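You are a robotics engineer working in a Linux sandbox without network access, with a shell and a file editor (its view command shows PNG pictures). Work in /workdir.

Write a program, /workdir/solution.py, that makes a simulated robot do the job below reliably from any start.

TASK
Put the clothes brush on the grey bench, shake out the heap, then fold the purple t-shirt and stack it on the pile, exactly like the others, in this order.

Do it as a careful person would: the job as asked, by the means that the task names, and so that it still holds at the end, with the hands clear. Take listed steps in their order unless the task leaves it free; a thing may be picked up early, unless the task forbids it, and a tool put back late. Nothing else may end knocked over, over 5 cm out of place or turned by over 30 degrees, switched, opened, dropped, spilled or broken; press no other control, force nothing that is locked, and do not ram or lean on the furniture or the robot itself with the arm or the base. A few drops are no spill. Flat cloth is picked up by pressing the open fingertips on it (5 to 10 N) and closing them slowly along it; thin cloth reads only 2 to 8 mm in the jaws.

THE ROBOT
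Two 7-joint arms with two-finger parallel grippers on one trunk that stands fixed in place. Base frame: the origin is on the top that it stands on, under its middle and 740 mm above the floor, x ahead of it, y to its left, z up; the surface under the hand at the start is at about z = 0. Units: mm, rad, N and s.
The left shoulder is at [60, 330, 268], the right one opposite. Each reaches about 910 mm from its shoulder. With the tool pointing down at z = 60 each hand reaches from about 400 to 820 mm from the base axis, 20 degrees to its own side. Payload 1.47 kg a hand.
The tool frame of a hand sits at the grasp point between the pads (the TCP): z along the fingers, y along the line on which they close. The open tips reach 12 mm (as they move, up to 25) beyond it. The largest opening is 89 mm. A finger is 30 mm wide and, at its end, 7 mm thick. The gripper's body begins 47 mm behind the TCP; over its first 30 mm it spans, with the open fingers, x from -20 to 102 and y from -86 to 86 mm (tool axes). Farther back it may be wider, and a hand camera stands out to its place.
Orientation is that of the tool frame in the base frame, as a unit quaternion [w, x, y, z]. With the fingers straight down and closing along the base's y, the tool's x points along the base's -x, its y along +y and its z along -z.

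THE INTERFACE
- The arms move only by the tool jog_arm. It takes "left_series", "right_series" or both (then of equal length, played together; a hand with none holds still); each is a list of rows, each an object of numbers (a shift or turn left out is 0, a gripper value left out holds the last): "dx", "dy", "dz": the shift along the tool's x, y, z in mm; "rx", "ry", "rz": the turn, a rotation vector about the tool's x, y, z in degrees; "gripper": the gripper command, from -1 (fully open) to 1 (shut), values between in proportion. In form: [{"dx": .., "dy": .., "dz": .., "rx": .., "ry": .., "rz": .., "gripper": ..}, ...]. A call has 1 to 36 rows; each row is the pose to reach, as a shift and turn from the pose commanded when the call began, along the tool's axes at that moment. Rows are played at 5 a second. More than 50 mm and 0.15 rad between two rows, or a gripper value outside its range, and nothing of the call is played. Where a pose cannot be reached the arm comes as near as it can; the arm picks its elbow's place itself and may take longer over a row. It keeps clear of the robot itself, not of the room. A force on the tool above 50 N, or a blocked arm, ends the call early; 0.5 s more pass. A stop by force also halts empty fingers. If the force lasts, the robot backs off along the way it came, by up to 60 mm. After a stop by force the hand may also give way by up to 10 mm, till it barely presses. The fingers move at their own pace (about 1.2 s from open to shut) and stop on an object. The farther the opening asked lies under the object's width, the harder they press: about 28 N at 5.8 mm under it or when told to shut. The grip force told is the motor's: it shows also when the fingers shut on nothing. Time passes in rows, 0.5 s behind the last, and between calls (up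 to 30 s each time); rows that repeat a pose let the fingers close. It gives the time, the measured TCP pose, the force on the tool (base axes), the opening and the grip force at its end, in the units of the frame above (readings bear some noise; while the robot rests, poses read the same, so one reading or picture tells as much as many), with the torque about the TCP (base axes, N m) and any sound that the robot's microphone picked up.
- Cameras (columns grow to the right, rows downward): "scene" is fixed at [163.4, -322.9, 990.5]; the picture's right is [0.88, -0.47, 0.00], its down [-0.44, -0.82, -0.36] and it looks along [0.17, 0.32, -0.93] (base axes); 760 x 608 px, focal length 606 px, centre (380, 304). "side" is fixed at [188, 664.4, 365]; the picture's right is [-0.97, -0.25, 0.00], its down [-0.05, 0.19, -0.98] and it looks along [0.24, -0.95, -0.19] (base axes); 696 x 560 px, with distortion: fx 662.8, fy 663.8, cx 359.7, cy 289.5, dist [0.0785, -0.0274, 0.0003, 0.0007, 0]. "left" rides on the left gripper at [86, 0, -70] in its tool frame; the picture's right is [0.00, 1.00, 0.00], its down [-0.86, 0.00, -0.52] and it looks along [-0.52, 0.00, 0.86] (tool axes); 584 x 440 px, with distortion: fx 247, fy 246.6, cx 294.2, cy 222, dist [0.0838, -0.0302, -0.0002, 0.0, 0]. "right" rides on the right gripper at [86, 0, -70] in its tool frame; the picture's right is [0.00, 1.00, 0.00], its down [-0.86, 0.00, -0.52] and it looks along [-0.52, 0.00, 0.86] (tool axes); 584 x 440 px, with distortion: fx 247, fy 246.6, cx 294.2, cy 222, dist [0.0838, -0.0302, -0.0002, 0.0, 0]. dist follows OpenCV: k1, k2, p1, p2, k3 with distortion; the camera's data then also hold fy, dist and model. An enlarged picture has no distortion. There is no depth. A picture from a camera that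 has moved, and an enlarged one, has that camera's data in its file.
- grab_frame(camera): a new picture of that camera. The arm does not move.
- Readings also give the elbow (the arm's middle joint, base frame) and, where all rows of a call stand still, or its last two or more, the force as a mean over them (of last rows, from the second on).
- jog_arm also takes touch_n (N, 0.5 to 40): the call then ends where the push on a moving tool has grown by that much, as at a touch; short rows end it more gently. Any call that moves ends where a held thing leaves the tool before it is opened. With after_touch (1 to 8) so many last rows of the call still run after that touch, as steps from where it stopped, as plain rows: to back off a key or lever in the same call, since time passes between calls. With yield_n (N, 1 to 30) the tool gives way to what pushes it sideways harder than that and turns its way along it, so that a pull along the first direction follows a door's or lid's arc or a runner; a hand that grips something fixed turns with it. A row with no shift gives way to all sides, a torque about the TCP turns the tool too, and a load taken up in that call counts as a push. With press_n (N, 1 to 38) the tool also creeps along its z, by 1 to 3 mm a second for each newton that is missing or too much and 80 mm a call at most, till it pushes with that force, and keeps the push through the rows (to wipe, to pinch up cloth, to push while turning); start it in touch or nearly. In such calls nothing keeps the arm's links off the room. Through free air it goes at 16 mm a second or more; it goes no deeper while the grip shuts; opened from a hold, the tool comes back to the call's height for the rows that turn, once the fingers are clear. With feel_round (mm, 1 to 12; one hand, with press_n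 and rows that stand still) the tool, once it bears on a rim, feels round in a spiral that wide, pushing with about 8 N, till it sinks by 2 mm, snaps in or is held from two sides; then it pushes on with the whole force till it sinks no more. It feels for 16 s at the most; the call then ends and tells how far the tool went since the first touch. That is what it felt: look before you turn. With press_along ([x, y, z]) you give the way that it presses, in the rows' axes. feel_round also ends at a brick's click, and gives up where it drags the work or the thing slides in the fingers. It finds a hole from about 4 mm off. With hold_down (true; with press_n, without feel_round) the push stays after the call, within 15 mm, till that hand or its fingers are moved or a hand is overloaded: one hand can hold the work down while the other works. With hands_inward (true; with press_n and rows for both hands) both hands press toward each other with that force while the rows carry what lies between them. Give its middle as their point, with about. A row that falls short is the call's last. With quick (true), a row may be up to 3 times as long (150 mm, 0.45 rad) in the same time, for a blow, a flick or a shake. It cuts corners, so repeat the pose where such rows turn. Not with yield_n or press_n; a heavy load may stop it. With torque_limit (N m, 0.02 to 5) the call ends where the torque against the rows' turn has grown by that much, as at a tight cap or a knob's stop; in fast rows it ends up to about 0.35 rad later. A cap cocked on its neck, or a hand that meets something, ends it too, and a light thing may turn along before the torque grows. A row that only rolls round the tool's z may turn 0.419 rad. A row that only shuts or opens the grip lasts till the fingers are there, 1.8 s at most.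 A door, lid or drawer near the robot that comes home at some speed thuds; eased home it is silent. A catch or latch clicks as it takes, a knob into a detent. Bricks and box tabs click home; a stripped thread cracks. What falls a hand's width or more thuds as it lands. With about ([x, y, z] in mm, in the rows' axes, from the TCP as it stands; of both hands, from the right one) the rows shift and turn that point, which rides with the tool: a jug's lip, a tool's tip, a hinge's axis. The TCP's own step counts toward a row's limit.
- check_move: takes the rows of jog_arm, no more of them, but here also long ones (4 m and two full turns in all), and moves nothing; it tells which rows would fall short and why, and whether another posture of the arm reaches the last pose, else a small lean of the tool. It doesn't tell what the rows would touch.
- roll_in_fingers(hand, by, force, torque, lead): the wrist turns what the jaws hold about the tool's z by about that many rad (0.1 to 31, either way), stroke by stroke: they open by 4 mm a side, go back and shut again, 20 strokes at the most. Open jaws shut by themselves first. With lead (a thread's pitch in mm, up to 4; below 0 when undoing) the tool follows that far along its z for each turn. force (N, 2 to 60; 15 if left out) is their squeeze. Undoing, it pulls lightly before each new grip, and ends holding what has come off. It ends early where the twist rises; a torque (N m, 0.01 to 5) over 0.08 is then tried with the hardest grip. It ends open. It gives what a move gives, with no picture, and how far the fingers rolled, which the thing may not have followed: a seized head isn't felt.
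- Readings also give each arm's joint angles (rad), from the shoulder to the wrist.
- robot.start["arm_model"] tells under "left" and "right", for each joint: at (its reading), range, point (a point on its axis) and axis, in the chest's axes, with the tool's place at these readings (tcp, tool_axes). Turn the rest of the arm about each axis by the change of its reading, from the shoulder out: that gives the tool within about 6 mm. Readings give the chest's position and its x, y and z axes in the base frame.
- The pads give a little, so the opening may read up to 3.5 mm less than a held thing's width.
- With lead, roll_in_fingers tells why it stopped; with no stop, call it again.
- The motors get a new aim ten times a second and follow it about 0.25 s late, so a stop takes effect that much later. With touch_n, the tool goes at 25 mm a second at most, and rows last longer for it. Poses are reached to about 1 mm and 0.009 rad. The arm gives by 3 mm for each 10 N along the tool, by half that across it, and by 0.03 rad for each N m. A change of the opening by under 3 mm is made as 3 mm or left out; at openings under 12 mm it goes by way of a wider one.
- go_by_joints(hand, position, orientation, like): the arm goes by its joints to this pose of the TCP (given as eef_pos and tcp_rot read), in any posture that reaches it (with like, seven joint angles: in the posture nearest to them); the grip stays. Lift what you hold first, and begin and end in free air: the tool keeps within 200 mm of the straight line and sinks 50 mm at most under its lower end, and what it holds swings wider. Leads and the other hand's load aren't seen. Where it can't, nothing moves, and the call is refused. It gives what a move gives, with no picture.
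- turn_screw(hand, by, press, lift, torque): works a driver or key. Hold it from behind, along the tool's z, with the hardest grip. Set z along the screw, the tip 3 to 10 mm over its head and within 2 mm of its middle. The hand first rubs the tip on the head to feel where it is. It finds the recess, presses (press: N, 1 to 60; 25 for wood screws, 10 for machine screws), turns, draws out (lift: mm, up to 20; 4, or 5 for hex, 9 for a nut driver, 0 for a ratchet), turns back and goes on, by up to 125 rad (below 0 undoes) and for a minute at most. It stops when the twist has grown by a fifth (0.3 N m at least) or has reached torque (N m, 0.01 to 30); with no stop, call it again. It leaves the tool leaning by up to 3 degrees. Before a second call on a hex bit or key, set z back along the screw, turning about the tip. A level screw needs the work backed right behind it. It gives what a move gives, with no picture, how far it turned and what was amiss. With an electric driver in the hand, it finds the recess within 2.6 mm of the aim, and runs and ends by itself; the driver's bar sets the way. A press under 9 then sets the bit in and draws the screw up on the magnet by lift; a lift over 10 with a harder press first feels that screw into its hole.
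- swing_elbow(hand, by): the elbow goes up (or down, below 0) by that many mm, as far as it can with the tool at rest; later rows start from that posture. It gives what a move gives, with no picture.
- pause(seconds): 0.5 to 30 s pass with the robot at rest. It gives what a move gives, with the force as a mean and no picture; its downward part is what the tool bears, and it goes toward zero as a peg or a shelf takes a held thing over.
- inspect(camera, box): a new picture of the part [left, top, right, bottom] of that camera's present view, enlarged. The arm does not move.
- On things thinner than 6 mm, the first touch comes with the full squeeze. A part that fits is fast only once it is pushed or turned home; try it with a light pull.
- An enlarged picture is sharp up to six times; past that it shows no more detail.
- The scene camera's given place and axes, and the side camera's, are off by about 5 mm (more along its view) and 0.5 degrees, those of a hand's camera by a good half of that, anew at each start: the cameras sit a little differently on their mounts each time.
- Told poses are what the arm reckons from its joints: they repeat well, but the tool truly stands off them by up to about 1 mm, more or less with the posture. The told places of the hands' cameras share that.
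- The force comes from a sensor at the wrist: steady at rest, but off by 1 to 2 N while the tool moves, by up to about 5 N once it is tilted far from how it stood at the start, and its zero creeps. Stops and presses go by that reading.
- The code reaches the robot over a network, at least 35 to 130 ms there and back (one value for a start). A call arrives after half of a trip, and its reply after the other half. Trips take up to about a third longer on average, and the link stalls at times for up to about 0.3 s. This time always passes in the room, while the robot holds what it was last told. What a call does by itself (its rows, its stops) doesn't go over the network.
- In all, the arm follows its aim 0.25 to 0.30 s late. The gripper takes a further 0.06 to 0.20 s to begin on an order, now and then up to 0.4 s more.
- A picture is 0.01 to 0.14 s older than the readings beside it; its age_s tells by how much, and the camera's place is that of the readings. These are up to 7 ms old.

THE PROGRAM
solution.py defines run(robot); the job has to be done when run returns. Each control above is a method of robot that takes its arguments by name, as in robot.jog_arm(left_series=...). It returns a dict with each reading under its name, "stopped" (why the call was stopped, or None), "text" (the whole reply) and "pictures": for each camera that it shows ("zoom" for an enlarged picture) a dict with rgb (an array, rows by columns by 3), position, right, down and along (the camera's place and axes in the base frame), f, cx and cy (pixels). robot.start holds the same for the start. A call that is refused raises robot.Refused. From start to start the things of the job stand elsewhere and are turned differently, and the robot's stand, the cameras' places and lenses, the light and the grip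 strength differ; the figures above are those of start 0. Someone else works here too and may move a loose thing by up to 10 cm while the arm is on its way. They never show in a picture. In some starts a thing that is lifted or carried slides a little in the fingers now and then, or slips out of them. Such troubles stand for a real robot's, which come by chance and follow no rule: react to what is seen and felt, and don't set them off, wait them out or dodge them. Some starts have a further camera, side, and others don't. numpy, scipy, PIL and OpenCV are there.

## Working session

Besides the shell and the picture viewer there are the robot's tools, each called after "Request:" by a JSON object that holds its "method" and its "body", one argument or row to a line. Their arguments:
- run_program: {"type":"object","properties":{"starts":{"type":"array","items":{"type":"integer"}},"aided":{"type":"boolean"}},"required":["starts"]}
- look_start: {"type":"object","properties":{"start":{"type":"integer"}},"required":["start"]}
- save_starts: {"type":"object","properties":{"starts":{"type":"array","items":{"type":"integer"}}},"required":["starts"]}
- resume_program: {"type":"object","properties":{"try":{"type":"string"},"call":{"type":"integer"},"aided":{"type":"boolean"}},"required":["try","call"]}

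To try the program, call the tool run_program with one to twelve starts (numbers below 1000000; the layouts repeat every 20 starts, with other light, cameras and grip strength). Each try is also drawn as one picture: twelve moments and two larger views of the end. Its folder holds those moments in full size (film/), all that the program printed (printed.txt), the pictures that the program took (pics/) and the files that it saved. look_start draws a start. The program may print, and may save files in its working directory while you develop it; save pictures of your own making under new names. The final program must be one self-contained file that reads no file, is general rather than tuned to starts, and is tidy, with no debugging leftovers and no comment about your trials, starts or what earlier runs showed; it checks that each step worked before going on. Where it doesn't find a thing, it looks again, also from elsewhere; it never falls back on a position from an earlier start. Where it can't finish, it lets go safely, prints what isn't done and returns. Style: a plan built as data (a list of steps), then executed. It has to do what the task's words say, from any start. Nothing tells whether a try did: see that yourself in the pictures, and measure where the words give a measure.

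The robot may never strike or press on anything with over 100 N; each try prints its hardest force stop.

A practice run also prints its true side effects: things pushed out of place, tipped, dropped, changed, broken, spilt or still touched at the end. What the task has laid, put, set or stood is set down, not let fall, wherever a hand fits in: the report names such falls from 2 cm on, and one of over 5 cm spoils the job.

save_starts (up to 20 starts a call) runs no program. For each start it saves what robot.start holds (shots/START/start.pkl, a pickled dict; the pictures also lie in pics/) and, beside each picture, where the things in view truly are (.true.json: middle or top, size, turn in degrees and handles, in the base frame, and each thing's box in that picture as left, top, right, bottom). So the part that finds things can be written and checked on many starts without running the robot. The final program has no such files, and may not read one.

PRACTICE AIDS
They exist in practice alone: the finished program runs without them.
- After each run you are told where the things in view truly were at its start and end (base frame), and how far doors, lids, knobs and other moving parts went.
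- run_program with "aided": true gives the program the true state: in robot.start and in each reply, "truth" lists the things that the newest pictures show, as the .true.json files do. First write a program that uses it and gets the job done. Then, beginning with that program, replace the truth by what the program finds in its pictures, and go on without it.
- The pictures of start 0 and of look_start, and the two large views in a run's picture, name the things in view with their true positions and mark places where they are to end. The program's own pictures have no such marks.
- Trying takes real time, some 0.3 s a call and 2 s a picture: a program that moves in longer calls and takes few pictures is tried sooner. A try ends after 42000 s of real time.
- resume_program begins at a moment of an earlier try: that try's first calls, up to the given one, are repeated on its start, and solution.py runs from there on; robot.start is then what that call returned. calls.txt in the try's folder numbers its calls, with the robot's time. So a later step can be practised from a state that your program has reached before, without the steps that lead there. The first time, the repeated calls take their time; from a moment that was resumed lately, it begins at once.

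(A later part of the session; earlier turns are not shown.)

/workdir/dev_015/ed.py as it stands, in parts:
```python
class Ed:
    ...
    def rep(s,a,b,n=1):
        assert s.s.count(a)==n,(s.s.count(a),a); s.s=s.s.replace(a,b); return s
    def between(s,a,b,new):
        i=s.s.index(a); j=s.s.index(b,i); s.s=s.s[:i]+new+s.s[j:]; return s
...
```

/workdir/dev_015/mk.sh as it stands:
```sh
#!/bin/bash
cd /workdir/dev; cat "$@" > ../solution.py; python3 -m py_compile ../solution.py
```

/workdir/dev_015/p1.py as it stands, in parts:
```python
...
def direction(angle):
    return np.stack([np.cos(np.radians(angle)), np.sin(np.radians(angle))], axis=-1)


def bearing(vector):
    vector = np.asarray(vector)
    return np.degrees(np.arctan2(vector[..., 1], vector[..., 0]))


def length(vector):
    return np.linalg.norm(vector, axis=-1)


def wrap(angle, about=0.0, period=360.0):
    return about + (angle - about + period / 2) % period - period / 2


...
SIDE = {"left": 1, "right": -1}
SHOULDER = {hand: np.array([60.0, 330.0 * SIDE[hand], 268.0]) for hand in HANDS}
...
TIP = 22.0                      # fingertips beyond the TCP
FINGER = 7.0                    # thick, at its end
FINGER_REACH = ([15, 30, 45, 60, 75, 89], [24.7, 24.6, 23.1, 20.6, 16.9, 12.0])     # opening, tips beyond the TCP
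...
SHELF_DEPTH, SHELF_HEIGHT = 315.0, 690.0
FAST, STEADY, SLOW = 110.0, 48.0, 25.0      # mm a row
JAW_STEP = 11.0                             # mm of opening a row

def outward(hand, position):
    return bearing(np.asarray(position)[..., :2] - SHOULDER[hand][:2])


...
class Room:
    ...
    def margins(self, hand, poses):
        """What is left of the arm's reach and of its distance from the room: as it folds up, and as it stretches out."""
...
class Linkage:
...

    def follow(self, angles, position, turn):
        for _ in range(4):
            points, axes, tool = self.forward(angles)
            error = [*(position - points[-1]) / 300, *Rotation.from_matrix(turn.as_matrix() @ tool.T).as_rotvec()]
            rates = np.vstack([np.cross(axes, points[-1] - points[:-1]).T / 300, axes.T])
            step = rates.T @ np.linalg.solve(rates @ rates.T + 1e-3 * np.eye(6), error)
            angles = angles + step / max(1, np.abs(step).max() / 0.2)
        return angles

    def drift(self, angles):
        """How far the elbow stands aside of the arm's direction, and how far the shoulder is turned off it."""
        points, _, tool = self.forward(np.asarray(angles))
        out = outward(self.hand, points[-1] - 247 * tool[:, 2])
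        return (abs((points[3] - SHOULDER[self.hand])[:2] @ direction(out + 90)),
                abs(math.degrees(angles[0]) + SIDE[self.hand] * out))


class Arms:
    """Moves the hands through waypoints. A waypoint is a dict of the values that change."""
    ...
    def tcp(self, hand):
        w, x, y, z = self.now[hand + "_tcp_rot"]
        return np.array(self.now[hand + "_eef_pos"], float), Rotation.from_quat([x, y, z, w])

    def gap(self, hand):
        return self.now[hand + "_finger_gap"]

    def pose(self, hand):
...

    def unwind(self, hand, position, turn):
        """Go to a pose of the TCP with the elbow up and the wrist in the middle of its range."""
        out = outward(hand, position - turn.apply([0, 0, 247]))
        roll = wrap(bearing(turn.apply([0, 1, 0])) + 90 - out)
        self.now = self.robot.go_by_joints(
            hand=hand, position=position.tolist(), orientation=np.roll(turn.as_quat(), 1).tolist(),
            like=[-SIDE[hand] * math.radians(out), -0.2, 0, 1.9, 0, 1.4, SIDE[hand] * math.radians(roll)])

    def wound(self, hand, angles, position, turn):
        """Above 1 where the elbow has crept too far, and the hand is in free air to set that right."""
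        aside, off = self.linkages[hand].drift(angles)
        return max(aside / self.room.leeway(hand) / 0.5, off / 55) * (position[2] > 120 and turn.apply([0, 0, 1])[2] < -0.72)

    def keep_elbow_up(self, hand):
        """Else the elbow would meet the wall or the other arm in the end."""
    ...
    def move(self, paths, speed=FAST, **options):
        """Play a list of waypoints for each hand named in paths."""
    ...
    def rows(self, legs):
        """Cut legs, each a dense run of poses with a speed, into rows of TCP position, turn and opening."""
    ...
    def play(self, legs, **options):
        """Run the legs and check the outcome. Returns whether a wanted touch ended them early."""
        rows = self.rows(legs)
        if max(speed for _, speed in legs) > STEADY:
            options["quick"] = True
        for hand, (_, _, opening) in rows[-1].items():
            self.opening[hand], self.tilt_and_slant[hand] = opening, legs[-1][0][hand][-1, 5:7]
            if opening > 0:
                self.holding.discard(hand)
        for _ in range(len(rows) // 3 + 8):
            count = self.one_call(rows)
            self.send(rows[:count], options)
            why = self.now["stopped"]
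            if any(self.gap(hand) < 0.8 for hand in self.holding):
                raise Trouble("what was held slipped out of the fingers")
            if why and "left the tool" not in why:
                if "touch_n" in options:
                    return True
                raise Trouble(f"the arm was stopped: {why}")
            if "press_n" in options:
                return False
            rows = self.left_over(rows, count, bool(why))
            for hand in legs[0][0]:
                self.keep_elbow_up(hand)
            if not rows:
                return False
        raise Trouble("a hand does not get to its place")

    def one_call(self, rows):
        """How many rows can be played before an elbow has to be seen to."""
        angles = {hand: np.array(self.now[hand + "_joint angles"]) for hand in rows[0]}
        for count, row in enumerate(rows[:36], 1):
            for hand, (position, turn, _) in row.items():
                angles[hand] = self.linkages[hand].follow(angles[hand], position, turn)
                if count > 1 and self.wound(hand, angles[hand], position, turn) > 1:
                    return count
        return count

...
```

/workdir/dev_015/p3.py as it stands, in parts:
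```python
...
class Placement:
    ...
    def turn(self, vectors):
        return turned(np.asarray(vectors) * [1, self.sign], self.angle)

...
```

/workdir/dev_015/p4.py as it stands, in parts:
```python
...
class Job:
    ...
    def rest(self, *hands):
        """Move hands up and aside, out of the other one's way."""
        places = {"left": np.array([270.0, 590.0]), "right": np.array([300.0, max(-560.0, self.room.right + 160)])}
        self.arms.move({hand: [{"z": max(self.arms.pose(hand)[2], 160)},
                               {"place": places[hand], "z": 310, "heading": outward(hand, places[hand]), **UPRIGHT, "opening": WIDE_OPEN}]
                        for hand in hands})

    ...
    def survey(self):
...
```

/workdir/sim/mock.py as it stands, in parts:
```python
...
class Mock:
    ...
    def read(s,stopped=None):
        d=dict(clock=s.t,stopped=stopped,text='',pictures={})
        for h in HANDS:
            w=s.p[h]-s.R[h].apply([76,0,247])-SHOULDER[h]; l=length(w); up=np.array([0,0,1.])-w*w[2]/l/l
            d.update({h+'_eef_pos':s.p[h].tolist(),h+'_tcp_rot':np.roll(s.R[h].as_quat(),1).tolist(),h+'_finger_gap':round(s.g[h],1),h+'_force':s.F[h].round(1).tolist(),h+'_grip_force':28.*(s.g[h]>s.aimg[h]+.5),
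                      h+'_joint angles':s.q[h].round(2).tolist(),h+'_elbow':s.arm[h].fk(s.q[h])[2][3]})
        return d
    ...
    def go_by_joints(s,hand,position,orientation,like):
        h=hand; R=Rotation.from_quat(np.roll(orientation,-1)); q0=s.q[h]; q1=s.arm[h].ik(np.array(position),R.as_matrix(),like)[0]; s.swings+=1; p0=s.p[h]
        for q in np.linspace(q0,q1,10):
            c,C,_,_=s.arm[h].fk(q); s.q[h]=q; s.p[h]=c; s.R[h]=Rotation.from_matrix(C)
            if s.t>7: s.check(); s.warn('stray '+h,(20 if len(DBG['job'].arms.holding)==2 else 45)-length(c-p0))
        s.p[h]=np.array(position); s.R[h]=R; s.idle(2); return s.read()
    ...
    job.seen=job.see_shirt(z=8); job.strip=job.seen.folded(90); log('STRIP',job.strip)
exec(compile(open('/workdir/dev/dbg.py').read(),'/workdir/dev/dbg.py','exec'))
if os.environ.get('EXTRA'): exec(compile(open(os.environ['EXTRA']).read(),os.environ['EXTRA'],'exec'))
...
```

```bash
cd /workdir; grep -n '=====\|< find (.*44.0)\|!!!' runs/013_start28/log.txt | cut -c1-200; echo; grep -m2 'TRUE {' runs/015_start52/log.txt | cut -c1-900; echo; sed -n '/fold the hem over/,$p' runs/015_start52/log.txt | cut -c1-300 | head -90
```

```text
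1:   0.0 ===== look over the bench real 0 min
7:  11.9 < find (Box([411.1, -257.8], (341.6, 274.5), 9.5), 44.0)
8:  11.9 ===== put the brush on the bench real 0 min
26:  35.5 ===== make room real 1 min
49:  71.0 ===== shake out the heap real 1 min
113: 203.4 ===== spread the shirt real 59 min
146: 258.9 ===== fold the first side real 74 min
194: 347.4 ===== fold the second side real 94 min
211: 380.6 ===== fold the hem over real 99 min
217: 389.2 < find (Box([411.0, -258.6], (341.6, 274.0), 10.0), 44.0)
247: 430.3 ===== stack the shirt on the pile real 109 min
278: 482.5 !!!!! stack the shirt on the pile Trouble('the shirt does not lie square on the pile')

 104.3 TRUE {centre: [287.0, -70.0], corners: [[197.0, 0.0], [221.0, -215.0], [395.0, -142.0], [350.0, 5.0]], top_z: 144.0, own_corners: [[193.0, -78.0], [297.0, -52.0], [206.0, -195.0], [218.0, -11.0]], lies_open: 0.1, neck: [396.0, -102.0]}
 141.5 TRUE {centre: [289.0, 49.0], corners: [[215.0, -175.0], [359.0, -158.0], [489.0, 334.0], [219.0, 233.0]], top_z: 74.0, own_corners: [[222.0, -58.0], [230.0, -74.0], [488.0, 314.0], [231.0, -195.0]], lies_open: 0.3, neck: [204.0, 156.0]}

 364.3 ===== fold the hem over real 114 min
 367.1   jog 4 {quick: True}  | l [371, 441, 325, 26, 0] gap 88.8 g0.0 F[0.1, 0.1, -0.4] e[-47, 377, 542] q[0.2, -0.6, -0.4, -0.2, 0.3]
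 369.3 UNWIND left (-0.3, -0.5, -0.0, 2.2, -0.0, 1.5, 0.1)
 371.3   jog 3 {quick: True}  | l [271, 589, 311, 51, 0] gap 88.8 g0.1 F[0.4, 0.1, 0.1] e[-31, 290, 549] q[-0.6, -0.5, -0.3, -0.1, 0.1]
 371.3 > find (pile, right, [331.0, -578.0], (340.0, 276.0), ((44.0, function))) 
 373.5   jog 7 {quick: True}  | r [308, -558, 341, -43, 22] gap 88.8 g0.0 F[0.5, 0.3, 0.2] e[-123, -279, 497] q[-0.3, -0.9, -0.3, -0.3, 0.3]
 374.8 UNWIND right (-0.8, -0.8, 0.0, 2.5, 0.0, 1.1, -0.0)
 374.8 < find (Box([331.6, -578.5], (341.8, 274.1), 6.5), 44.0)
 374.8 > end_spots (Box([364.7, 71.5], (685.2, 286.5), 90.8), -1, 38.0) 
 374.8 < end_spots {left: [470.9, -222.1], right: [255.6, -237.7]}
 374.8 > scoop ({left: [470.9, -222.1]}, 90.8, 38.0, 7.0, 9.0) 
 377.2   jog 4 {quick: True}  | l [372, 232, 237, 30, -3] gap 57.6 g0.0 F[0.1, 0.2, 0.3] e[-62, 293, 537] q[-0.1, -0.6, 0.4, 0.1, 0.7]
 379.7 UNWIND left (0.6, -0.6, -0.2, 2.5, -0.2, 1.2, 1.1)
 381.6   jog 6 {quick: True}  | l [472, -250, 137, 1, 2] gap 57.6 g0.1 F[-0.1, -0.3, 0.0] e[197, 102, 402] q[1.0, 0.9, 0.1, -0.3, 1.1]
 383.6   jog 3 {}  | l [472, -251, 12, 1, 0] gap 57.6 g0.1 F[0.3, 0.3, -0.1] e[208, 86, 352] q[1.0, 1.1, 0.0, -0.3, 1.2]
 385.3   jog 5 {press_n: 6.0}  | l [475, -253, 6, 1, 0] gap 58.4 g1.5 F[-1.6, -0.4, 5.2] e[210, 85, 348] q[1.0, 1.1, 0.0, -0.3, 1.2]
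 388.0   jog 10 {}  | l [473, -228, 10, 1, 0] gap 3.6 g23.3 F[0.5, -0.5, 3.6] e[206, 90, 367] q[1.0, 1.1, 0.0, -0.4, 1.2]
 388.0 SHOT 14 scoop
 389.8   jog 4 {}  | l [471, -227, 17, 1, 0] gap 3.2 g27.8 F[0.4, 0.6, -0.2] e[247, 151, 415] q[0.7, 0.9, 0.3, -0.1, 1.0]
 389.8    TEXT ([-2.0, 0.1, -4.6]) {stopped: None, clock: 389.8, left joints allow a turn about the tool's z of: (4.4, -2.4)} clock: 389.8 / left_eef_pos: [470.9, -222.9, 38.9] / left_tcp_rot: [0.103, 0.995, 0.011, -0.002] / left_force: [0.4, 0.6, -0.2] / left_torque: [-0.02, 0.08, -0.02] / left_fin
 389.8 > scoop ({right: [255.6, -237.7]}, 90.8, 38.0, 7.0, 9.0) 
 391.4   jog 4 {quick: True}  | r [256, -266, 135, 1, 0] gap 58.4 g0.1 F[0.3, 0.0, 0.0] e[-86, -281, 523] q[-0.2, -0.7, 0.3, 0.3, -0.1]
 392.7 UNWIND right (-0.6, -0.9, 0.7, 2.8, 0.6, 1.4, -0.4)
 393.9   jog 3 {}  | r [255, -267, 12, 1, 0] gap 58.4 g0.0 F[0.2, -0.1, 0.1] e[9, -212, 536] q[-0.8, -0.5, 1.1, 0.8, -0.5]
 395.6   jog 5 {press_n: 6.0}  | r [254, -266, 6, 1, 0] gap 59.2 g2.3 F[-2.0, -2.2, 8.8] e[15, -215, 539] q[-0.8, -0.5, 1.1, 0.8, -0.4]
 398.2   jog 10 {}  | r [257, -243, 10, 1, 1] gap 6.4 g7.8 F[0.3, 1.6, 6.8] e[11, -222, 541] q[-0.7, -0.5, 1.1, 0.9, -0.5]
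 398.2 SHOT 15 scoop
 400.5   jog 4 {}  | r [255, -245, 20, 1, -4] gap 5.2 g4.8 F[0.5, 0.4, -0.3] e[-45, -254, 536] q[-0.3, -0.5, 1.0, 0.4, 0.3]
 404.9   jog 7 {}  | l [471, -339, 144, -3, 4] gap 3.2 g27.9 F[0.3, 0.3, 0.0] e[239, 129, 395] q[0.8, 1.0, 0.4, -0.0, 0.9] | r [254, -341, 145, -3, 0] gap 5.2 g4.5 F[0.2, 0.4, -0.5] e[-139, -363, 487] q[0.2, -0.9, 0.2, -0.2, 0.5]
 408.1   jog 9 {}  | l [470, 20, 145, -3, -1] gap 3.2 g27.5 F[0.4, 0.1, -0.3] e[159, 272, 543] q[0.4, 0.2, 0.3, -0.1, 0.6] | r [255, 18, 145, -3, 0] gap 5.2 g3.4 F[0.0, -0.2, -0.1] e[34, -308, 564] q[0.4, -0.2, 0.6, 0.1, 1.0]
 408.1 > see_collar (90.3) 
 408.1 < see_collar [348.3, 279.5]
 408.1 SHOT 16 see_collar
 415.1   jog 18 {}  | l [457, 232, 127, -3, 0] gap 30.4 g0.0 F[0.3, -0.1, 0.1] e[82, 322, 565] q[0.2, -0.1, 0.1, 0.0, 0.2] | r [241, 231, 128, -3, 0] gap 30.4 g0.1 F[0.2, -0.4, -0.2] e[175, -176, 495] q[0.8, 0.6, 0.6, -0.3, 1.5]
 419.9   jog 9 {quick: True}  | r [300, -560, 308, -44, 0] gap 88.8 g0.1 F[0.0, -0.1, -0.3] e[-63, -577, 379] q[1.0, -1.3, -0.8, -0.9, 1.0]
 423.4 UNWIND right (-0.7, -0.5, -0.0, 2.2, -0.0, 1.4, 0.0)
 425.4   jog 6 {quick: True}  | l [357, 165, 371, -29, 22] gap 88.8 g0.1 F[0.8, 0.0, -0.2] e[-106, 384, 509] q[0.3, -0.8, 0.1, 0.1, -0.1]
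 425.4 SHOT 17 see_packet
 425.4 TRUE {centre: [371.0, 81.0], corners: [[224.0, 241.0], [229.0, -78.0], [510.0, -66.0], [486.0, 253.0]], top_z: 39.0, own_corners: [[402.0, 237.0], [277.0, 224.0], [424.0, 140.0], [499.0, 139.0]], lies_open: 0.3, neck: [364.0, 258.0]}
 425.4 > check_shape (Shirt, Box([364.5, 98.9], (355.4, 298.2), 91.8), (342.6, 284.0), (30, 24), 15) 
 425.4 ===== stack the shirt on the pile real 125 min
 428.9   jog 8 {quick: True}  | l [272, 589, 310, 51, 0] gap 88.8 g0.0 F[0.4, 0.0, 0.1] e[-51, 314, 544] q[-0.3, -0.5, -0.4, -0.2, 0.2]
 430.5 UNWIND left (-0.9, -0.5, -0.0, 2.2, -0.0, 1.4, 0.0)
 430.5 > find (pile, right, [331.6, -578.5], (340.0, 276.0), ((44.0, function))) 
 431.7   jog 3 {quick: True}  | r [311, -560, 340, -43, 22] gap 88.8 g0.0 F[0.1, -0.3, -0.1] e[-74, -213, 507] q[-0.7, -0.8, -0.0, -0.0, 0.0]
 431.7 < find (Box([331.2, -579.4], (341.2, 274.0), 7.0), 44.0)
 431.7 > end_spots (Box([364.5, 98.9], (355.4, 298.2), 91.8), 1, 62.0) 
 431.7 < end_spots {left: [459.3, 204.2], right: [249.2, 192.7]}
 431.7 > scoop ({left: [459.3, 204.2], right: [249.2, 192.7]}, 271.8, 62.0, 9.0, 24.0) 
 433.7   jog 2 {quick: True}  | l [335, 510, 265, 38, 0] gap 82.0 g0.0 F[0.3, 0.3, 0.4] e[-11, 261, 549] q[-0.7, -0.5, 0.1, 0.1, 0.0] | r [389, -364, 287, -31, 18] gap 82.0 g0.0 F[0.1, 0.1, -0.3] e[-89, -234, 507] q[-0.5, -0.8, 0.3, 0.2, 0.2]
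 435.4 UNWIND right (-0.5, -0.8, 0.3, 2.5, 0.3, 1.1, 0.2)
 436.5   jog 2 {quick: True}  | l [357, 473, 247, 33, 0] gap 82.0 g0.1 F[0.3, 0.2, 0.2] e[-14, 263, 548] q[-0.7, -0.5, 0.1, 0.1, 0.0] | r [380, -256, 267, -27, 17] gap 82.0 g0.1 F[0.1, -0.1, -0.2] e[-105, -240, 499] q[-0.4, -0.8, 0.5, 0.4, 0.4]
 437.4 UNWIND right (-0.4, -0.8, 0.5, 2.5, 0.4, 1.2, 0.4)
 438.4   jog 2 {quick: True}  | l [373, 433, 229, 28, -1] gap 82.0 g0.1 F[0.6, -0.3, 0.1] e[-15, 268, 549] q[-0.6, -0.5, 0.2, 0.2, 0.0] | r [340, -157, 244, -22, 14] gap 82.0 g0.0 F[0.1, 0.0, -0.2] e[-120, -255, 493] q[-0.2, -0.9, 0.6, 0.5, 0.5]
 439.5 UNWIND right (-0.0, -0.8, 0.5, 2.5, 0.4, 1.1, 0.6)
 441.2   jog 2 {quick: True}  | l [386, 380, 204, 21, 0] gap 82.0 g0.0 F[0.7, 0.0, -0.4] e[-20, 271, 549] q[-0.5, -0.5, 0.3, 0.2, 0.0] | r [273, -77, 216, -16, 11] gap 82.0 g0.0 F[0.0, -0.1, 0.0] e[-109, -316, 513] q[0.1, -0.7, 0.7, 0.5, 0.7]
 442.3 UNWIND right (0.3, -0.7, 0.5, 2.5, 0.3, 1.1, 0.9)
 443.9   jog 4 {quick: True}  | l [459, 244, 135, 1, 0] gap 82.0 g0.1 F[0.5, -0.2, 0.0] e[72, 308, 565] q[-0.3, -0.1, 0.5, 0.2, 0.0] | r [247, 232, 135, 2, 0] gap 82.0 g0.2 F[0.2, -0.1, -0.7] e[199, -160, 469] q[0.7, 0.7, 0.8, -0.5, 1.5]
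 446.4 UNWIND right (1.2, 0.6, 0.0, 1.5, -0.0, 1.2, 1.2)
 447.7   jog 3 {}  | l [457, 244, 3, 1, 0] gap 82.0 g0.2 F[0.6, 0.5, 1.0] e[171, 339, 544] q[-0.3, 0.2, 0.5, 0.0, 0.2] | r [247, 231, 3, 2, 0] gap 82.0 g0.3 F[-0.2, 0.1, 0.1] e[135, -106, 450] q[1.2, 0.7, 0.0, -0.1, 1.3]
 449.4   jog 5 {press_n: 6.0}  | l [458, 243, -1, 1, 0] gap 82.4 g1.2 F[-0.6, 0.3, 3.8] e[175, 341, 542] q[-0.3, 0.2, 0.4, 0.0, 0.2] | r [247, 231, -2, 2, 0] gap 82.8 g1.6 F[-0.6, -0.3, 5.4] e[135, -105, 447] q[1.2, 0.7, 0.0, -0.1, 1.3]
 453.5   jog 14 {}  | l [461, 212, 13, 2, 0] gap 8.4 g27.4 F[1.2, 0.9, 6.6] e[175, 364, 541] q[-0.6, 0.3, 0.7, 0.6, -0.3] | r [250, 203, 11, 1, 1] gap 9.6 g28.0 F[0.5, 0.1, 6.0] e[133, -78, 409] q[1.3, 0.9, -0.0, -0.1, 1.3]
 453.5 SHOT 18 scoop
 453.5 > run_on_pile (212.1) 
 453.5 < run_on_pile (-198.0, 108.0)
 457.7   jog 16 {}  | l [440, 9, 325, 27, 24] gap 7.6 g26.0 F[0.3, -0.3, -0.2] e[192, 261, 526] q[0.3, 0.4, 0.7, -0.3, 1.3] | r [254, -85, 325, 25, -13] gap 8.4 g24.9 F[0.6, 0.1, -0.7] e[10, -465, 529] q[1.1, -0.7, -0.3, 0.1, 0.4]
 459.0 UNWIND right (0.7, -0.6, 0.0, 2.3, 0.2, 1.4, 0.2)
 464.2   jog 19 {}  | l [265, -234, 394, 95, 21] gap 7.2 g25.7 F[0.0, -0.8, -0.3] e[202, 209, 500] q[0.5, 0.5, 0.7, 0.4, 2.7] | r [292, -442, 394, 96, 0] gap 8.4 g24.0 F[0.1, 0.2, -0.5] e[67, -378, 562] q[0.8, -0.2, -0.8, -0.3, -1.8]
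 467.6 UNWIND right (-0.8, -0.2, 0.6, 1.7, -0.2, 2.2, -2.1)
 472.0   jog 19 {}  | l [121, -500, 392, 76, 90] gap 7.2 g25.2 F[1.6, -4.0, -1.1] e[200, 113, 416] q[0.8, 1.0, 1.0, 0.5, 1.5] | r [149, -708, 395, 96, 0] gap 8.4 g24.4 F[-0.6, 3.8, -0.4] e[80, -349, 564] q[-1.1, -0.1, 0.2, -0.6, -2.7]
 472.0 SHOT 19 hang
 479.9   jog 28 {}  | l [449, -461, 174, 76, 48] gap 30.4 g0.0 F[0.1, -0.4, -0.5] e[184, 74, 355] q[1.1, 1.1, -0.0, 0.0, 2.4] | r [479, -668, 175, 96, 0] gap 30.0 g0.1 F[0.2, -0.4, 0.3] e[141, -425, 538] q[-1.0, 0.3, 0.4, -0.1, -2.3]
 479.9 ===== square the shirt up real 138 min
 479.9 > edges_on_pile () 
 483.2   jog 9 {quick: True}  | l [389, 300, 273, 58, 0] gap 88.8 g0.0 F[0.5, -0.2, 0.0] e[-20, 421, 540] q[0.7, -0.6, -0.4, -0.2, 1.3]
 485.8 UNWIND left (-0.2, -0.5, 0.3, 2.3, 0.1, 1.3, 1.0)
 488.0   jog 4 {quick: True}  | l [272, 589, 310, 51, 0] gap 88.8 g0.2 F[0.8, 0.1, 0.4] e[-40, 299, 547] q[-0.5, -0.5, -0.3, -0.2, 0.2]
 490.5   jog 9 {quick: True}  | r [329, -572, 350, -27, 19] gap 88.8 g0.1 F[0.1, -0.1, -0.2] e[21, -172, 517] q[-1.2, -0.7, 0.3, 0.3, -0.5]
 491.9 UNWIND right (-0.7, -0.7, -0.0, 2.3, -0.0, 1.2, -0.2)
 493.7   jog 2 {quick: True}  | r [311, -560, 369, -43, 22] gap 88.8 g0.1 F[0.6, 0.2, -0.4] e[-62, -207, 510] q[-0.8, -0.8, 0.0, 0.0, -0.0]
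 493.7 SHOT 20 see_packet
 493.7 TRUE {centre: [-10.0, -3.0], corners: [[-152.0, 131.0], [-149.0, -152.0], [168.0, -118.0], [149.0, 118.0]], top_z: 102.0, own_corners: [[151.0, 44.0], [144.0, -67.0], [-12.0, 23.0], [-5.0, 118.0]], lies_open: 0.2, neck: [114.0, 13.0]}
 493.7 TRUE pink [2.9, 1.0] -1.0
 493.7 < edges_on_pile [-161.9, 166.9, -154.1, 130.0]
 493.7 PACKET Box([334.6, -587.1], (328.6, 284.0), 8.6)
 493.7 OP shoulders d 56.0
 493.7 > draw ([419.7, -488.0], [37.7, 4.6]) 
 493.7 > pinch ({right: ([419.7, -488.0], -83.0)}) {top: 58.0, opening: 44}
 495.7   jog 4 {quick: True}  | r [419, -488, 187, -83, 0] gap 44.4 g0.1 F[0.2, 0.1, -0.6] e[58, -293, 563] q[-0.9, -0.3, 0.4, 0.1, 0.9]
 497.0   jog 3 {}  | r [419, -488, 64, -83, 0] gap 44.4 g0.1 F[0.0, -0.2, 1.1] e[107, -350, 561] q[-0.9, -0.0, 0.5, 0.0, 1.0]
```

```bash
cd /workdir/dev; cat > /tmp/ed1.py <<'E'
from ed import Ed
with Ed('p1.py') as e:
    e.rep('''FAST, STEADY, SLOW = 110.0, 48.0, 25.0      # mm a row''','''FAST, STEADY, SLOW, GENTLE = 110.0, 48.0, 25.0, 11.0    # mm a row''')
    e.rep('''JAW_STEP = 11.0                             # mm of opening a row''','''JAW_STEP = 11.0                 # mm of opening a row''')
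    e.rep('''    def follow(self, angles, position, turn):
        for _ in range(4):''','''    def follow(self, angles, position, turn, steps=4, free=True):
        for _ in range(steps):''')
    e.rep('''axes.T])
            step =''','''axes.T]) * free
            step =''')
    e.rep('''    def drift(self, angles):''','''    def upright(self, position, turn):
        """The posture for a pose of the TCP with the elbow up and the wrist in the middle of its range."""
        out, side = outward(self.hand, position - turn.apply([0, 0, 247])), SIDE[self.hand]
        roll = wrap(bearing(turn.apply([0, 1, 0])) + 90 - out)
        guess = np.array([-side * math.radians(out), -0.2, 0, 1.9, 0, 1.4, side * math.radians(roll)])
        return self.follow(guess, position, turn, steps=30, free=np.arange(7) != 2)

    def drift(self, angles):''')
    e.between('''    def unwind(self''','''    def wound(self''','''    def unwind(self, hand, position, turn):
        self.now = self.robot.go_by_joints(hand=hand, position=position.tolist(), orientation=np.roll(turn.as_quat(), 1).tolist(),
                                           like=self.linkages[hand].upright(position, turn).tolist())

''')
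    e.rep('''        for _ in range(len(rows) // 3 + 8):
            count = self.one_call(rows)''','''        stalls = 0
        while stalls < 6:
            count, before = self.one_call(rows), len(rows)''')
    e.rep('''            for hand in legs[0][0]:
                self.keep_elbow_up(hand)''','''            stalls += len(rows) == before
            for hand in legs[0][0]:
                self.keep_elbow_up(hand)''')
    e.rep('''        for count, row in enumerate(rows[:36], 1):''','''        limits = {hand: max(1, self.wound(hand, angles[hand], *self.tcp(hand)) + 0.5) for hand in rows[0]}
        for count, row in enumerate(rows[:36], 1):''')
    e.rep('''position, turn) > 1:''','''position, turn) > limits[hand]:''')
E
cat ed.py; PYTHONPATH=. python3 /tmp/ed1.py; grep -n "def wound" -B6 -A3 p1.py; cat load.py geo.py
```

```text
class Ed:
    def __init__(s,f): s.f=f; s.s=open(f).read()
    def rep(s,a,b,n=1):
        assert s.s.count(a)==n,(s.s.count(a),a); s.s=s.s.replace(a,b); return s
    def between(s,a,b,new):
        i=s.s.index(a); j=s.s.index(b,i); s.s=s.s[:i]+new+s.s[j:]; return s
    def __enter__(s): return s
    def __exit__(s,t,*a):
        if not t: open(s.f,'w').write(s.s)
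263-        return np.array([*(left[:2] + right[:2]) / 2, left[2], right[2], wrap(bearing(span), 90), length(span), *left[6:]])
264-
265-    def unwind(self, hand, position, turn):
266-        self.now = self.robot.go_by_joints(hand=hand, position=position.tolist(), orientation=np.roll(turn.as_quat(), 1).tolist(),
267-                                           like=self.linkages[hand].upright(position, turn).tolist())
268-
269:    def wound(self, hand, angles, position, turn):
270-        """Above 1 where the elbow has crept too far, and the hand is in free air to set that right."""
271-        aside, off = self.linkages[hand].drift(angles)
272-        return max(aside / self.room.leeway(hand) / 0.5, off / 55) * (position[2] > 120 and turn.apply([0, 0, 1])[2] < -0.72)
import sys,glob,time,os,pickle; sys.path.insert(0,'/workdir/dev')
for _f in ('p1','p2','p3','p4'):
    if os.path.exists(f'/workdir/dev/{_f}.py'): exec(compile(open(f'/workdir/dev/{_f}.py').read(),f'/workdir/dev/{_f}.py','exec'))
import geo
def rgb(v):
    c=np.exp(np.dstack([v.light+v.tint[...,1],v.light,v.light+v.tint[...,0]]))*140*v.seen[...,None]
    return np.clip(c,0,255).astype('u1')
def up(im): return np.ascontiguousarray(im[::-1,::-1])
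def line(im,pts,col,close=True): cv2.polylines(im,[to_cells(pts)],close,col,1)
def sheet(ims,cols,scale=1,out='/tmp/m.png'):
    ims=list(ims)+[np.zeros_like(ims[0])]*(-len(ims)%cols)
    m=np.vstack([np.hstack(ims[i:i+cols]) for i in range(0,len(ims),cols)]); cv2.imwrite(out,cv2.resize(m,None,fx=scale,fy=scale,interpolation=cv2.INTER_AREA))
import json,glob,pickle,numpy as np,cv2
def truth(s):
    T={}
    for f in glob.glob(f'/workdir/shots/{s}/pics/*.true.json'):
        for t in json.load(open(f))['things']: T[t['name']]=t
    return T
def start(s): return pickle.load(open(f'/workdir/shots/{s}/start.pkl','rb'))
def loadpic(path):
    p=json.load(open(path.replace('.png','.json'))); p={k:(np.array(v) if isinstance(v,list) else v) for k,v in p.items()}
    p['rgb']=cv2.imread(path)[:,:,::-1].copy(); return p
def rays(p,uv):
    uv=np.asarray(uv,float).reshape(-1,2)
    K=np.array([[p['f'],0,p['cx']],[0,p.get('fy',p['f']),p['cy']],[0,0,1.]])
    n=cv2.undistortPoints(uv[:,None],K,np.array(p.get('dist',np.zeros(5)),float))[:,0]
    return n[:,:1]*p['right']+n[:,1:]*p['down']+p['along']
def proj(p,X):
    d=np.asarray(X,float)-p['position']; z=d@p['along']; x=d@p['right']/z; y=d@p['down']/z
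    if 'dist' in p:
        k1,k2,p1,p2,_=p['dist']; r2=np.minimum(x*x+y*y,2.6); g=1+k1*r2+k2*r2*r2
        x,y=x*g+2*p1*x*y+p2*(r2+2*x*x),y*g+p1*(r2+2*y*y)+2*p2*x*y
    return np.stack([x*p['f']+p['cx'],y*p.get('fy',p['f'])+p['cy']],-1)
def ortho(p,z=0,x=(-150,800),y=(-1000,900),res=2.):
    X,Y=np.meshgrid(np.arange(x[1],x[0],-res),np.arange(y[1],y[0],-res),indexing='ij')
    uv=proj(p,np.stack([X,Y,np.full_like(X,z)],-1)).astype(np.float32)
    return cv2.remap(p['rgb'],uv[...,0],uv[...,1],cv2.INTER_LINEAR)
def pic_at(d,t,cam):
    d=d if d.startswith('/') else '/workdir/runs/'+d
    T=[float(l.split()[1]) for l in open(d+'/calls.txt') if 'grab_frame' in l]
    fs=sorted((f for f in glob.glob(f'{d}/pics/*.png') if '/000_' not in f),key=lambda f:int(f.split('/')[-1].split('_')[0]))
    assert len(T)==len(fs),(len(T),len(fs))
    return min((abs(a-t),f) for a,f in zip(T,fs) if f.endswith(cam+'.png'))[1]
```

```bash
cd /workdir/dev; cat > e10.py <<'E'

import json, os, time
def run(robot):
    job = Job(robot); job.survey(); A = job.arms; room = job.room
    no = int(re.findall(r'\d+', os.getcwd())[-1]); rnd = np.random.RandomState(no); f = open('trial.jsonl', 'w'); t0 = time.time()
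    h = 'right'; job.rest('left'); A.move({h: [dict(place=[60, -640], z=200, heading=-131, lean=0)]})
    A.keep_elbow_up = lambda hand: None
    while time.time() - t0 < 13 * 60:
        T = dict(r=int(rnd.choice([220, 305, 305, 450])), clean=bool(rnd.rand() < .5), force=int(rnd.choice([3, 6, 6])), mode=str(rnd.choice(['rows', 'rows', 'press', 'slow', 'rise'])),
                 kind=str(rnd.choice(['hem', 'hem', 'end'])), touch=bool(rnd.rand() < .4), rel=int(rnd.choice([-41, -41, -24, -70])))
        bite, thick, steep = (38, 7, 9) if T['kind'] == 'hem' else (42, 13, 24)
        out = -90 + rnd.uniform(-6, 6); place = SHOULDER[h][:2] + T['r'] * direction(out); heading = out + T['rel']; inward = heading + 90
        gaps = np.arange(bite + 20, 15.0, -3.0 if T['mode'] == 'slow' else -6.0)
        slant = np.minimum(np.arcsin(thick / (gaps + FINGER)), math.radians(steep)); beyond = np.interp(gaps, *FINGER_REACH) - TIP
        back = gaps / 2 * np.cos(slant) + beyond * np.sin(slant); z = (gaps / 2 + FINGER) * np.sin(slant) + beyond * np.cos(slant)
        poses = np.column_stack([place - np.outer(back, direction(inward)), z, np.tile([heading, 0, 0], (len(gaps), 1)), np.degrees(slant), gaps])
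        if np.min(room.margins(h, poses)) < 0: continue
        path = [{name: pose[index] for name, index in Arms.POSE.items()} for pose in poses]
        try:
            A.move({h: [{**path[0], 'z': 135}]}); position, turn = A.tcp(h)
            if T['clean']: A.unwind(h, position, turn)
            else:
                o = outward(h, position - turn.apply([0, 0, 247])); roll = wrap(bearing(turn.apply([0, 1, 0])) + 90 - o)
                A.now = robot.go_by_joints(hand=h, position=position.tolist(), orientation=np.roll(turn.as_quat(), 1).tolist(), like=[math.radians(o) - .3, -.2, .3, 1.9, 0, 1.4, -math.radians(roll)])
            A.move({h: [{'z': path[0]['z'] + 6}]}, speed=STEADY); A.move({h: [{}] * 5}, speed=STEADY, press_n=T['force'])
            offset = A.pose(h)[2] - path[0]['z']; T.update(offset=offset, F0=A.now['right_force'], q=A.now['right_joint angles'])
            for k, w in enumerate(path): w['z'] += min(offset, 1.5) + (T['mode'] == 'rise') * 2.5 * k / len(path)
            opt = dict(press_n=T['force']) if T['mode'] == 'press' else dict(touch_n=10) if T['touch'] else {}
            c0 = A.now['clock']
            with contextlib.suppress(Trouble): A.move({h: [*path[1:], {'opening': 0, 'z': path[-1]['z'] + 2}, {}, {}]}, speed=STEADY, **opt)
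            T.update(opt=opt, why=A.now['stopped'], gap=A.gap(h), F1=A.now['right_force'], dt=A.now['clock'] - c0, dz=A.pose(h)[2] - path[-1]['z'], miss=length(A.pose(h)[:2] - path[-1]['place']))
            print(json.dumps(T), file=f, flush=True)
        except (Trouble, robot.Refused) as e: print(json.dumps(dict(T, error=str(e)[:200])), file=f, flush=True)
        with contextlib.suppress(Trouble, robot.Refused): A.move({h: [{'z': 60}]}, speed=STEADY)
E
bash mk.sh p1.py p2.py p3.py p4.py e10.py; cd ..; mkdir -p /tmp/e10; cat > /tmp/e10/t.py <<'E'
import sys; sys.argv=['x']; __name__='m'
exec(open('/workdir/sim/mock.py').read().split("exec(compile(open('/workdir/dev/dbg.py')")[0])
DBG={}
exec(open('/workdir/dev/e10.py').read().replace('13 * 60','6'))
os.chdir('/tmp/e10'); m=Mock(12); m.check=lambda:None
m.joints_=m.joints
run(m)
E
timeout 120 python3 /tmp/e10/t.py 2>&1 | tail -5; head -3 /tmp/e10/trial.jsonl; wc -l /tmp/e10/trial.jsonl
```

```text
               ~~~~~~~~~~~~~~~~~~~~~~~^^^^^^^^^^^^^^^^^^^^^^^^^^^^^^^^^^^^^^^^^^^^^^^^^^^^^^^^^^^^^^^^^^^^^^^^^^^^^^^^^^^^^^^^
                                       like=self.linkages[hand].upright(position, turn).tolist())
                                       ^^^^^^^^^^^^^^^^^^^^^^^^^^^^^^^^^^^^^^^^^^^^^^^^^^^^^^^^^^
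  File "<string>", line 178, in go_by_joints
KeyError: 'job'
0 /tmp/e10/trial.jsonl
```

```bash
cd /workdir; sed -i "s/^DBG={}/import types; DBG={'job':types.SimpleNamespace(arms=types.SimpleNamespace(holding=()))}/" /tmp/e10/t.py; timeout 120 python3 /tmp/e10/t.py 2>&1 | tail -5; head -4 /tmp/e10/trial.jsonl; wc -l /tmp/e10/trial.jsonl
```

```text
{"r": 305, "clean": true, "force": 3, "mode": "rows", "kind": "hem", "touch": false, "rel": -41, "offset": 3.0159358647086796, "F0": [0.0, 0.0, 0.0], "q": [-1.81, -0.62, 0.0, 2.82, 0.12, 0.89, 0.5], "opt": {}, "why": null, "gap": 0.0, "F1": [0.0, 0.0, 0.0], "dt": 2.6399999999999437, "dz": 1.9999724756544026, "miss": 1.2260796636983847e-05}
{"r": 450, "clean": true, "force": 3, "mode": "slow", "kind": "end", "touch": false, "rel": -41, "offset": 3.015620826064451, "F0": [0.0, 0.0, 0.0], "q": [-1.61, -0.11, 0.0, 2.41, 0.23, 0.74, 0.43], "opt": {}, "why": null, "gap": 0.0, "F1": [0.0, 0.0, 0.0], "dt": 4.460000000000697, "dz": 1.9999851127091581, "miss": 1.0780800123977229e-06}
{"r": 305, "clean": false, "force": 6, "mode": "slow", "kind": "hem", "touch": false, "rel": -41, "offset": 3.0159343241221093, "F0": [0.0, 0.0, 0.0], "q": [-1.89, -0.63, 0.22, 2.81, 0.28, 0.91, 0.37], "opt": {}, "why": null, "gap": 0.0, "F1": [0.0, 0.0, 0.0], "dt": 4.0400000000006315, "dz": 1.99997167856667, "miss": 6.136582751819767e-06}
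{"r": 305, "clean": false, "force": 6, "mode": "rows", "kind": "hem", "touch": true, "rel": -41, "offset": 3.0159343297379015, "F0": [0.0, 0.0, 0.0], "q": [-1.9, -0.63, 0.22, 2.81, 0.28, 0.91, 0.37], "opt": {"touch_n": 10}, "why": null, "gap": 0.0, "F1": [0.0, 0.0, 0.0], "dt": 2.6400000000002564, "dz": 1.9999724756544097, "miss": 1.2260797986044211e-05}
38 /tmp/e10/trial.jsonl
```

Request:
{"method": "run_program", "body": {
  "starts": [0,1,12,14,19,20],
  "aided": true
}}

```text
start 0: the program ran to its end; ended at 1190 s after 707 calls; force stops 0; side effects: none; picture: runs/016_start0/film.png
truly, at the start (base frame, mm): clothes brush middle [345.0, -422.0, 59.0], turned -9.0 degrees; grey bench top [345.0, -253.0, 0.0], turned -90.0 degrees; purple t-shirt middle [337.0, -20.0, 44.0], its own corners (two of the hem, then the upper outer ends) [[243.0, -28.0, 3.0], [347.0, -2.0, 2.0], [256.0, -145.0, 12.0], [268.0, 39.0, 1.0]], the middle of its top edge [446.0, -52.0, 4.0], 12% lying open; laundry tray middle [478.0, 282.0, 25.0], turned -161.0 degrees; folded pink t-shirt middle [363.0, -523.0, 34.0], turned -92.0 degrees; folded grey t-shirt middle [379.0, -522.0, 14.0], turned -95.0 degrees; shirt board middle [369.0, -519.0, 3.0], turned -93.0 degrees
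truly, at the end (base frame, mm): clothes brush middle [345.0, -422.0, 59.0], turned -9.0 degrees; grey bench top [345.0, -253.0, 0.0], turned -90.0 degrees; purple t-shirt middle [337.0, -20.0, 44.0], its own corners (two of the hem, then the upper outer ends) [[243.0, -28.0, 3.0], [347.0, -2.0, 2.0], [256.0, -145.0, 12.0], [268.0, 39.0, 1.0]], the middle of its top edge [446.0, -52.0, 4.0], 12% lying open; orange cloth middle [357.0, -827.0, 20.0], its own corners [[300.0, -777.0, 1.0], [266.0, -842.0, 8.0], [453.0, -858.0, 1.0], [405.0, -735.0, 1.0]], 23% lying open; folded pink t-shirt middle [363.0, -523.0, 34.0], turned -92.0 degrees; folded grey t-shirt middle [379.0, -522.0, 14.0], turned -95.0 degrees; shirt board middle [369.0, -519.0, 3.0], turned -93.0 degrees

start 1: the program ran to its end; ended at 1208 s after 772 calls; force stops 0; side effects: none; picture: runs/016_start1/film.png
truly, at the start (base frame, mm): clothes brush middle [396.0, -383.0, 59.0], turned -11.0 degrees; grey bench top [345.0, -253.0, 0.0], turned -90.0 degrees; purple t-shirt middle [353.0, -65.0, 44.0], its own corners (two of the hem, then the upper outer ends) [[447.0, -58.0, 3.0], [343.0, -84.0, 2.0], [434.0, 59.0, 12.0], [422.0, -125.0, 1.0]], the middle of its top edge [244.0, -34.0, 4.0], 12% lying open; laundry tray middle [401.0, 203.0, 25.0], turned 177.0 degrees; folded pink t-shirt middle [409.0, -484.0, 34.0], turned -94.0 degrees; folded grey t-shirt middle [426.0, -486.0, 14.0], turned -97.0 degrees; shirt board middle [416.0, -480.0, 3.0], turned -95.0 degrees
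truly, at the end (base frame, mm): clothes brush middle [396.0, -383.0, 59.0], turned -11.0 degrees; grey bench top [345.0, -253.0, 0.0], turned -90.0 degrees; purple t-shirt middle [353.0, -65.0, 44.0], its own corners (two of the hem, then the upper outer ends) [[447.0, -58.0, 3.0], [343.0, -84.0, 2.0], [434.0, 59.0, 12.0], [422.0, -125.0, 1.0]], the middle of its top edge [244.0, -34.0, 4.0], 12% lying open; orange cloth middle [357.0, -827.0, 20.0], its own corners [[300.0, -777.0, 1.0], [266.0, -842.0, 8.0], [453.0, -858.0, 1.0], [405.0, -735.0, 1.0]], 23% lying open; folded pink t-shirt middle [409.0, -484.0, 34.0], turned -94.0 degrees; folded grey t-shirt middle [426.0, -486.0, 14.0], turned -97.0 degrees; shirt board middle [416.0, -480.0, 3.0], turned -95.0 degrees

start 12: the program ran to its end; ended at 1179 s after 753 calls; force stops 0; side effects: none; picture: runs/016_start12/film.png
truly, at the start (base frame, mm): clothes brush middle [302.0, -481.0, 59.0], turned -1.0 degrees; grey bench top [295.0, -303.0, 0.0], turned -90.0 degrees; purple t-shirt middle [287.0, -70.0, 44.0], its own corners (two of the hem, then the upper outer ends) [[193.0, -78.0, 3.0], [297.0, -52.0, 2.0], [206.0, -195.0, 12.0], [218.0, -11.0, 1.0]], the middle of its top edge [396.0, -102.0, 4.0], 12% lying open; folded pink t-shirt middle [335.0, -578.0, 34.0], turned -84.0 degrees; laundry tray middle [325.0, 215.0, 25.0], turned 166.0 degrees; folded grey t-shirt middle [349.0, -566.0, 14.0], turned -86.0 degrees; shirt board middle [341.0, -573.0, 3.0], turned -85.0 degrees
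truly, at the end (base frame, mm): clothes brush middle [302.0, -481.0, 59.0], turned -1.0 degrees; grey bench top [295.0, -303.0, 0.0], turned -90.0 degrees; purple t-shirt middle [287.0, -70.0, 44.0], its own corners (two of the hem, then the upper outer ends) [[193.0, -78.0, 3.0], [297.0, -52.0, 2.0], [206.0, -195.0, 12.0], [218.0, -11.0, 1.0]], the middle of its top edge [396.0, -102.0, 4.0], 12% lying open; orange cloth middle [307.0, -877.0, 20.0], its own corners [[250.0, -827.0, 1.0], [216.0, -892.0, 8.0], [403.0, -908.0, 1.0], [355.0, -785.0, 1.0]], 23% lying open; folded pink t-shirt middle [335.0, -578.0, 34.0], turned -84.0 degrees; folded grey t-shirt middle [349.0, -566.0, 14.0], turned -86.0 degrees; shirt board middle [341.0, -573.0, 3.0], turned -85.0 degrees
truly, parts that move: door lever turns from 0 (shut) to 40 (open) degrees: -0 at the start, -0 to -0 on the way, -0 at the end

start 14: the program ran to its end; ended at 1179 s after 720 calls; force stops 0; side effects: none; picture: runs/016_start14/film.png
truly, at the start (base frame, mm): clothes brush middle [345.0, -404.0, 59.0], turned 9.0 degrees; grey bench top [295.0, -253.0, 0.0], turned -90.0 degrees; purple t-shirt middle [303.0, -66.0, 44.0], its own corners (two of the hem, then the upper outer ends) [[397.0, -58.0, 3.0], [293.0, -84.0, 2.0], [384.0, 59.0, 12.0], [372.0, -125.0, 1.0]], the middle of its top edge [194.0, -34.0, 4.0], 12% lying open; orange cloth middle [306.0, -827.0, 20.0], its own corners [[250.0, -777.0, 1.0], [215.0, -842.0, 8.0], [403.0, -859.0, 1.0], [354.0, -735.0, 1.0]], 23% lying open; folded pink t-shirt middle [393.0, -494.0, 34.0], turned -74.0 degrees; folded grey t-shirt middle [404.0, -484.0, 14.0], turned -77.0 degrees; shirt board middle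 [398.0, -488.0, 3.0], turned -75.0 degrees
truly, at the end (base frame, mm): clothes brush middle [345.0, -404.0, 59.0], turned 9.0 degrees; grey bench top [295.0, -253.0, 0.0], turned -90.0 degrees; purple t-shirt middle [303.0, -66.0, 44.0], its own corners (two of the hem, then the upper outer ends) [[397.0, -58.0, 3.0], [293.0, -84.0, 2.0], [384.0, 59.0, 12.0], [372.0, -125.0, 1.0]], the middle of its top edge [194.0, -34.0, 4.0], 12% lying open; orange cloth middle [306.0, -827.0, 20.0], its own corners [[250.0, -777.0, 1.0], [215.0, -842.0, 8.0], [403.0, -859.0, 1.0], [354.0, -735.0, 1.0]], 23% lying open; folded pink t-shirt middle [393.0, -494.0, 34.0], turned -74.0 degrees; folded grey t-shirt middle [404.0, -484.0, 14.0], turned -77.0 degrees; shirt board middle [398.0, -488.0, 3.0], turned -75.0 degrees; laundry tray middle [364.0, 312.0, 25.0], turned 175.0 degrees

start 19: the program ran to its end; ended at 1178 s after 711 calls; force stops 0; side effects: none; picture: runs/016_start19/film.png
truly, at the start (base frame, mm): clothes brush middle [350.0, -455.0, 59.0], turned -19.0 degrees; grey bench top [345.0, -303.0, 0.0], turned -90.0 degrees; purple t-shirt middle [338.0, -94.0, 54.0], its own corners (two of the hem, then the upper outer ends) [[256.0, -56.0, 2.0], [280.0, -73.0, 2.0], [250.0, -143.0, 26.0], [261.0, -136.0, 1.0]], the middle of its top edge [367.0, -104.0, 87.0], 10% lying open; folded pink t-shirt middle [351.0, -557.0, 34.0], turned -102.0 degrees; folded grey t-shirt middle [366.0, -553.0, 14.0], turned -105.0 degrees; shirt board middle [358.0, -554.0, 3.0], turned -103.0 degrees; laundry tray middle [423.0, 168.0, 25.0], turned -171.0 degrees
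truly, at the end (base frame, mm): clothes brush middle [350.0, -455.0, 59.0], turned -19.0 degrees; grey bench top [345.0, -303.0, 0.0], turned -90.0 degrees; purple t-shirt middle [338.0, -94.0, 54.0], its own corners (two of the hem, then the upper outer ends) [[256.0, -56.0, 2.0], [280.0, -73.0, 2.0], [250.0, -143.0, 26.0], [261.0, -136.0, 1.0]], the middle of its top edge [367.0, -104.0, 87.0], 10% lying open; folded pink t-shirt middle [351.0, -557.0, 34.0], turned -102.0 degrees; folded grey t-shirt middle [366.0, -553.0, 14.0], turned -105.0 degrees; shirt board middle [358.0, -554.0, 3.0], turned -103.0 degrees; orange cloth middle [357.0, -877.0, 20.0], its own corners [[300.0, -827.0, 1.0], [266.0, -892.0, 8.0], [453.0, -908.0, 1.0], [405.0, -785.0, 1.0]], 23% lying open

start 20: the program ran to its end; ended at 1183 s after 728 calls; force stops 0; side effects: none; picture: runs/016_start20/film.png
truly, at the start (base frame, mm): clothes brush middle [345.0, -423.0, 59.0], turned -9.0 degrees; grey bench top [345.0, -253.0, 0.0], turned -90.0 degrees; purple t-shirt middle [337.0, -20.0, 44.0], its own corners (two of the hem, then the upper outer ends) [[243.0, -28.0, 3.0], [347.0, -2.0, 2.0], [256.0, -145.0, 12.0], [268.0, 39.0, 1.0]], the middle of its top edge [446.0, -52.0, 4.0], 12% lying open; folded pink t-shirt middle [362.0, -523.0, 34.0], turned -92.0 degrees; folded grey t-shirt middle [379.0, -522.0, 14.0], turned -95.0 degrees; shirt board middle [369.0, -519.0, 3.0], turned -93.0 degrees; laundry tray middle [479.0, 282.0, 25.0], turned -161.0 degrees
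truly, at the end (base frame, mm): clothes brush middle [345.0, -423.0, 59.0], turned -9.0 degrees; grey bench top [345.0, -253.0, 0.0], turned -90.0 degrees; purple t-shirt middle [337.0, -20.0, 44.0], its own corners (two of the hem, then the upper outer ends) [[243.0, -28.0, 3.0], [347.0, -2.0, 2.0], [256.0, -145.0, 12.0], [268.0, 39.0, 1.0]], the middle of its top edge [446.0, -52.0, 4.0], 12% lying open; orange cloth middle [356.0, -827.0, 20.0], its own corners [[300.0, -777.0, 1.0], [265.0, -842.0, 8.0], [453.0, -859.0, 1.0], [404.0, -735.0, 1.0]], 23% lying open; folded pink t-shirt middle [362.0, -523.0, 34.0], turned -92.0 degrees; folded grey t-shirt middle [379.0, -522.0, 14.0], turned -95.0 degrees; shirt board middle [369.0, -519.0, 3.0], turned -93.0 degrees
```

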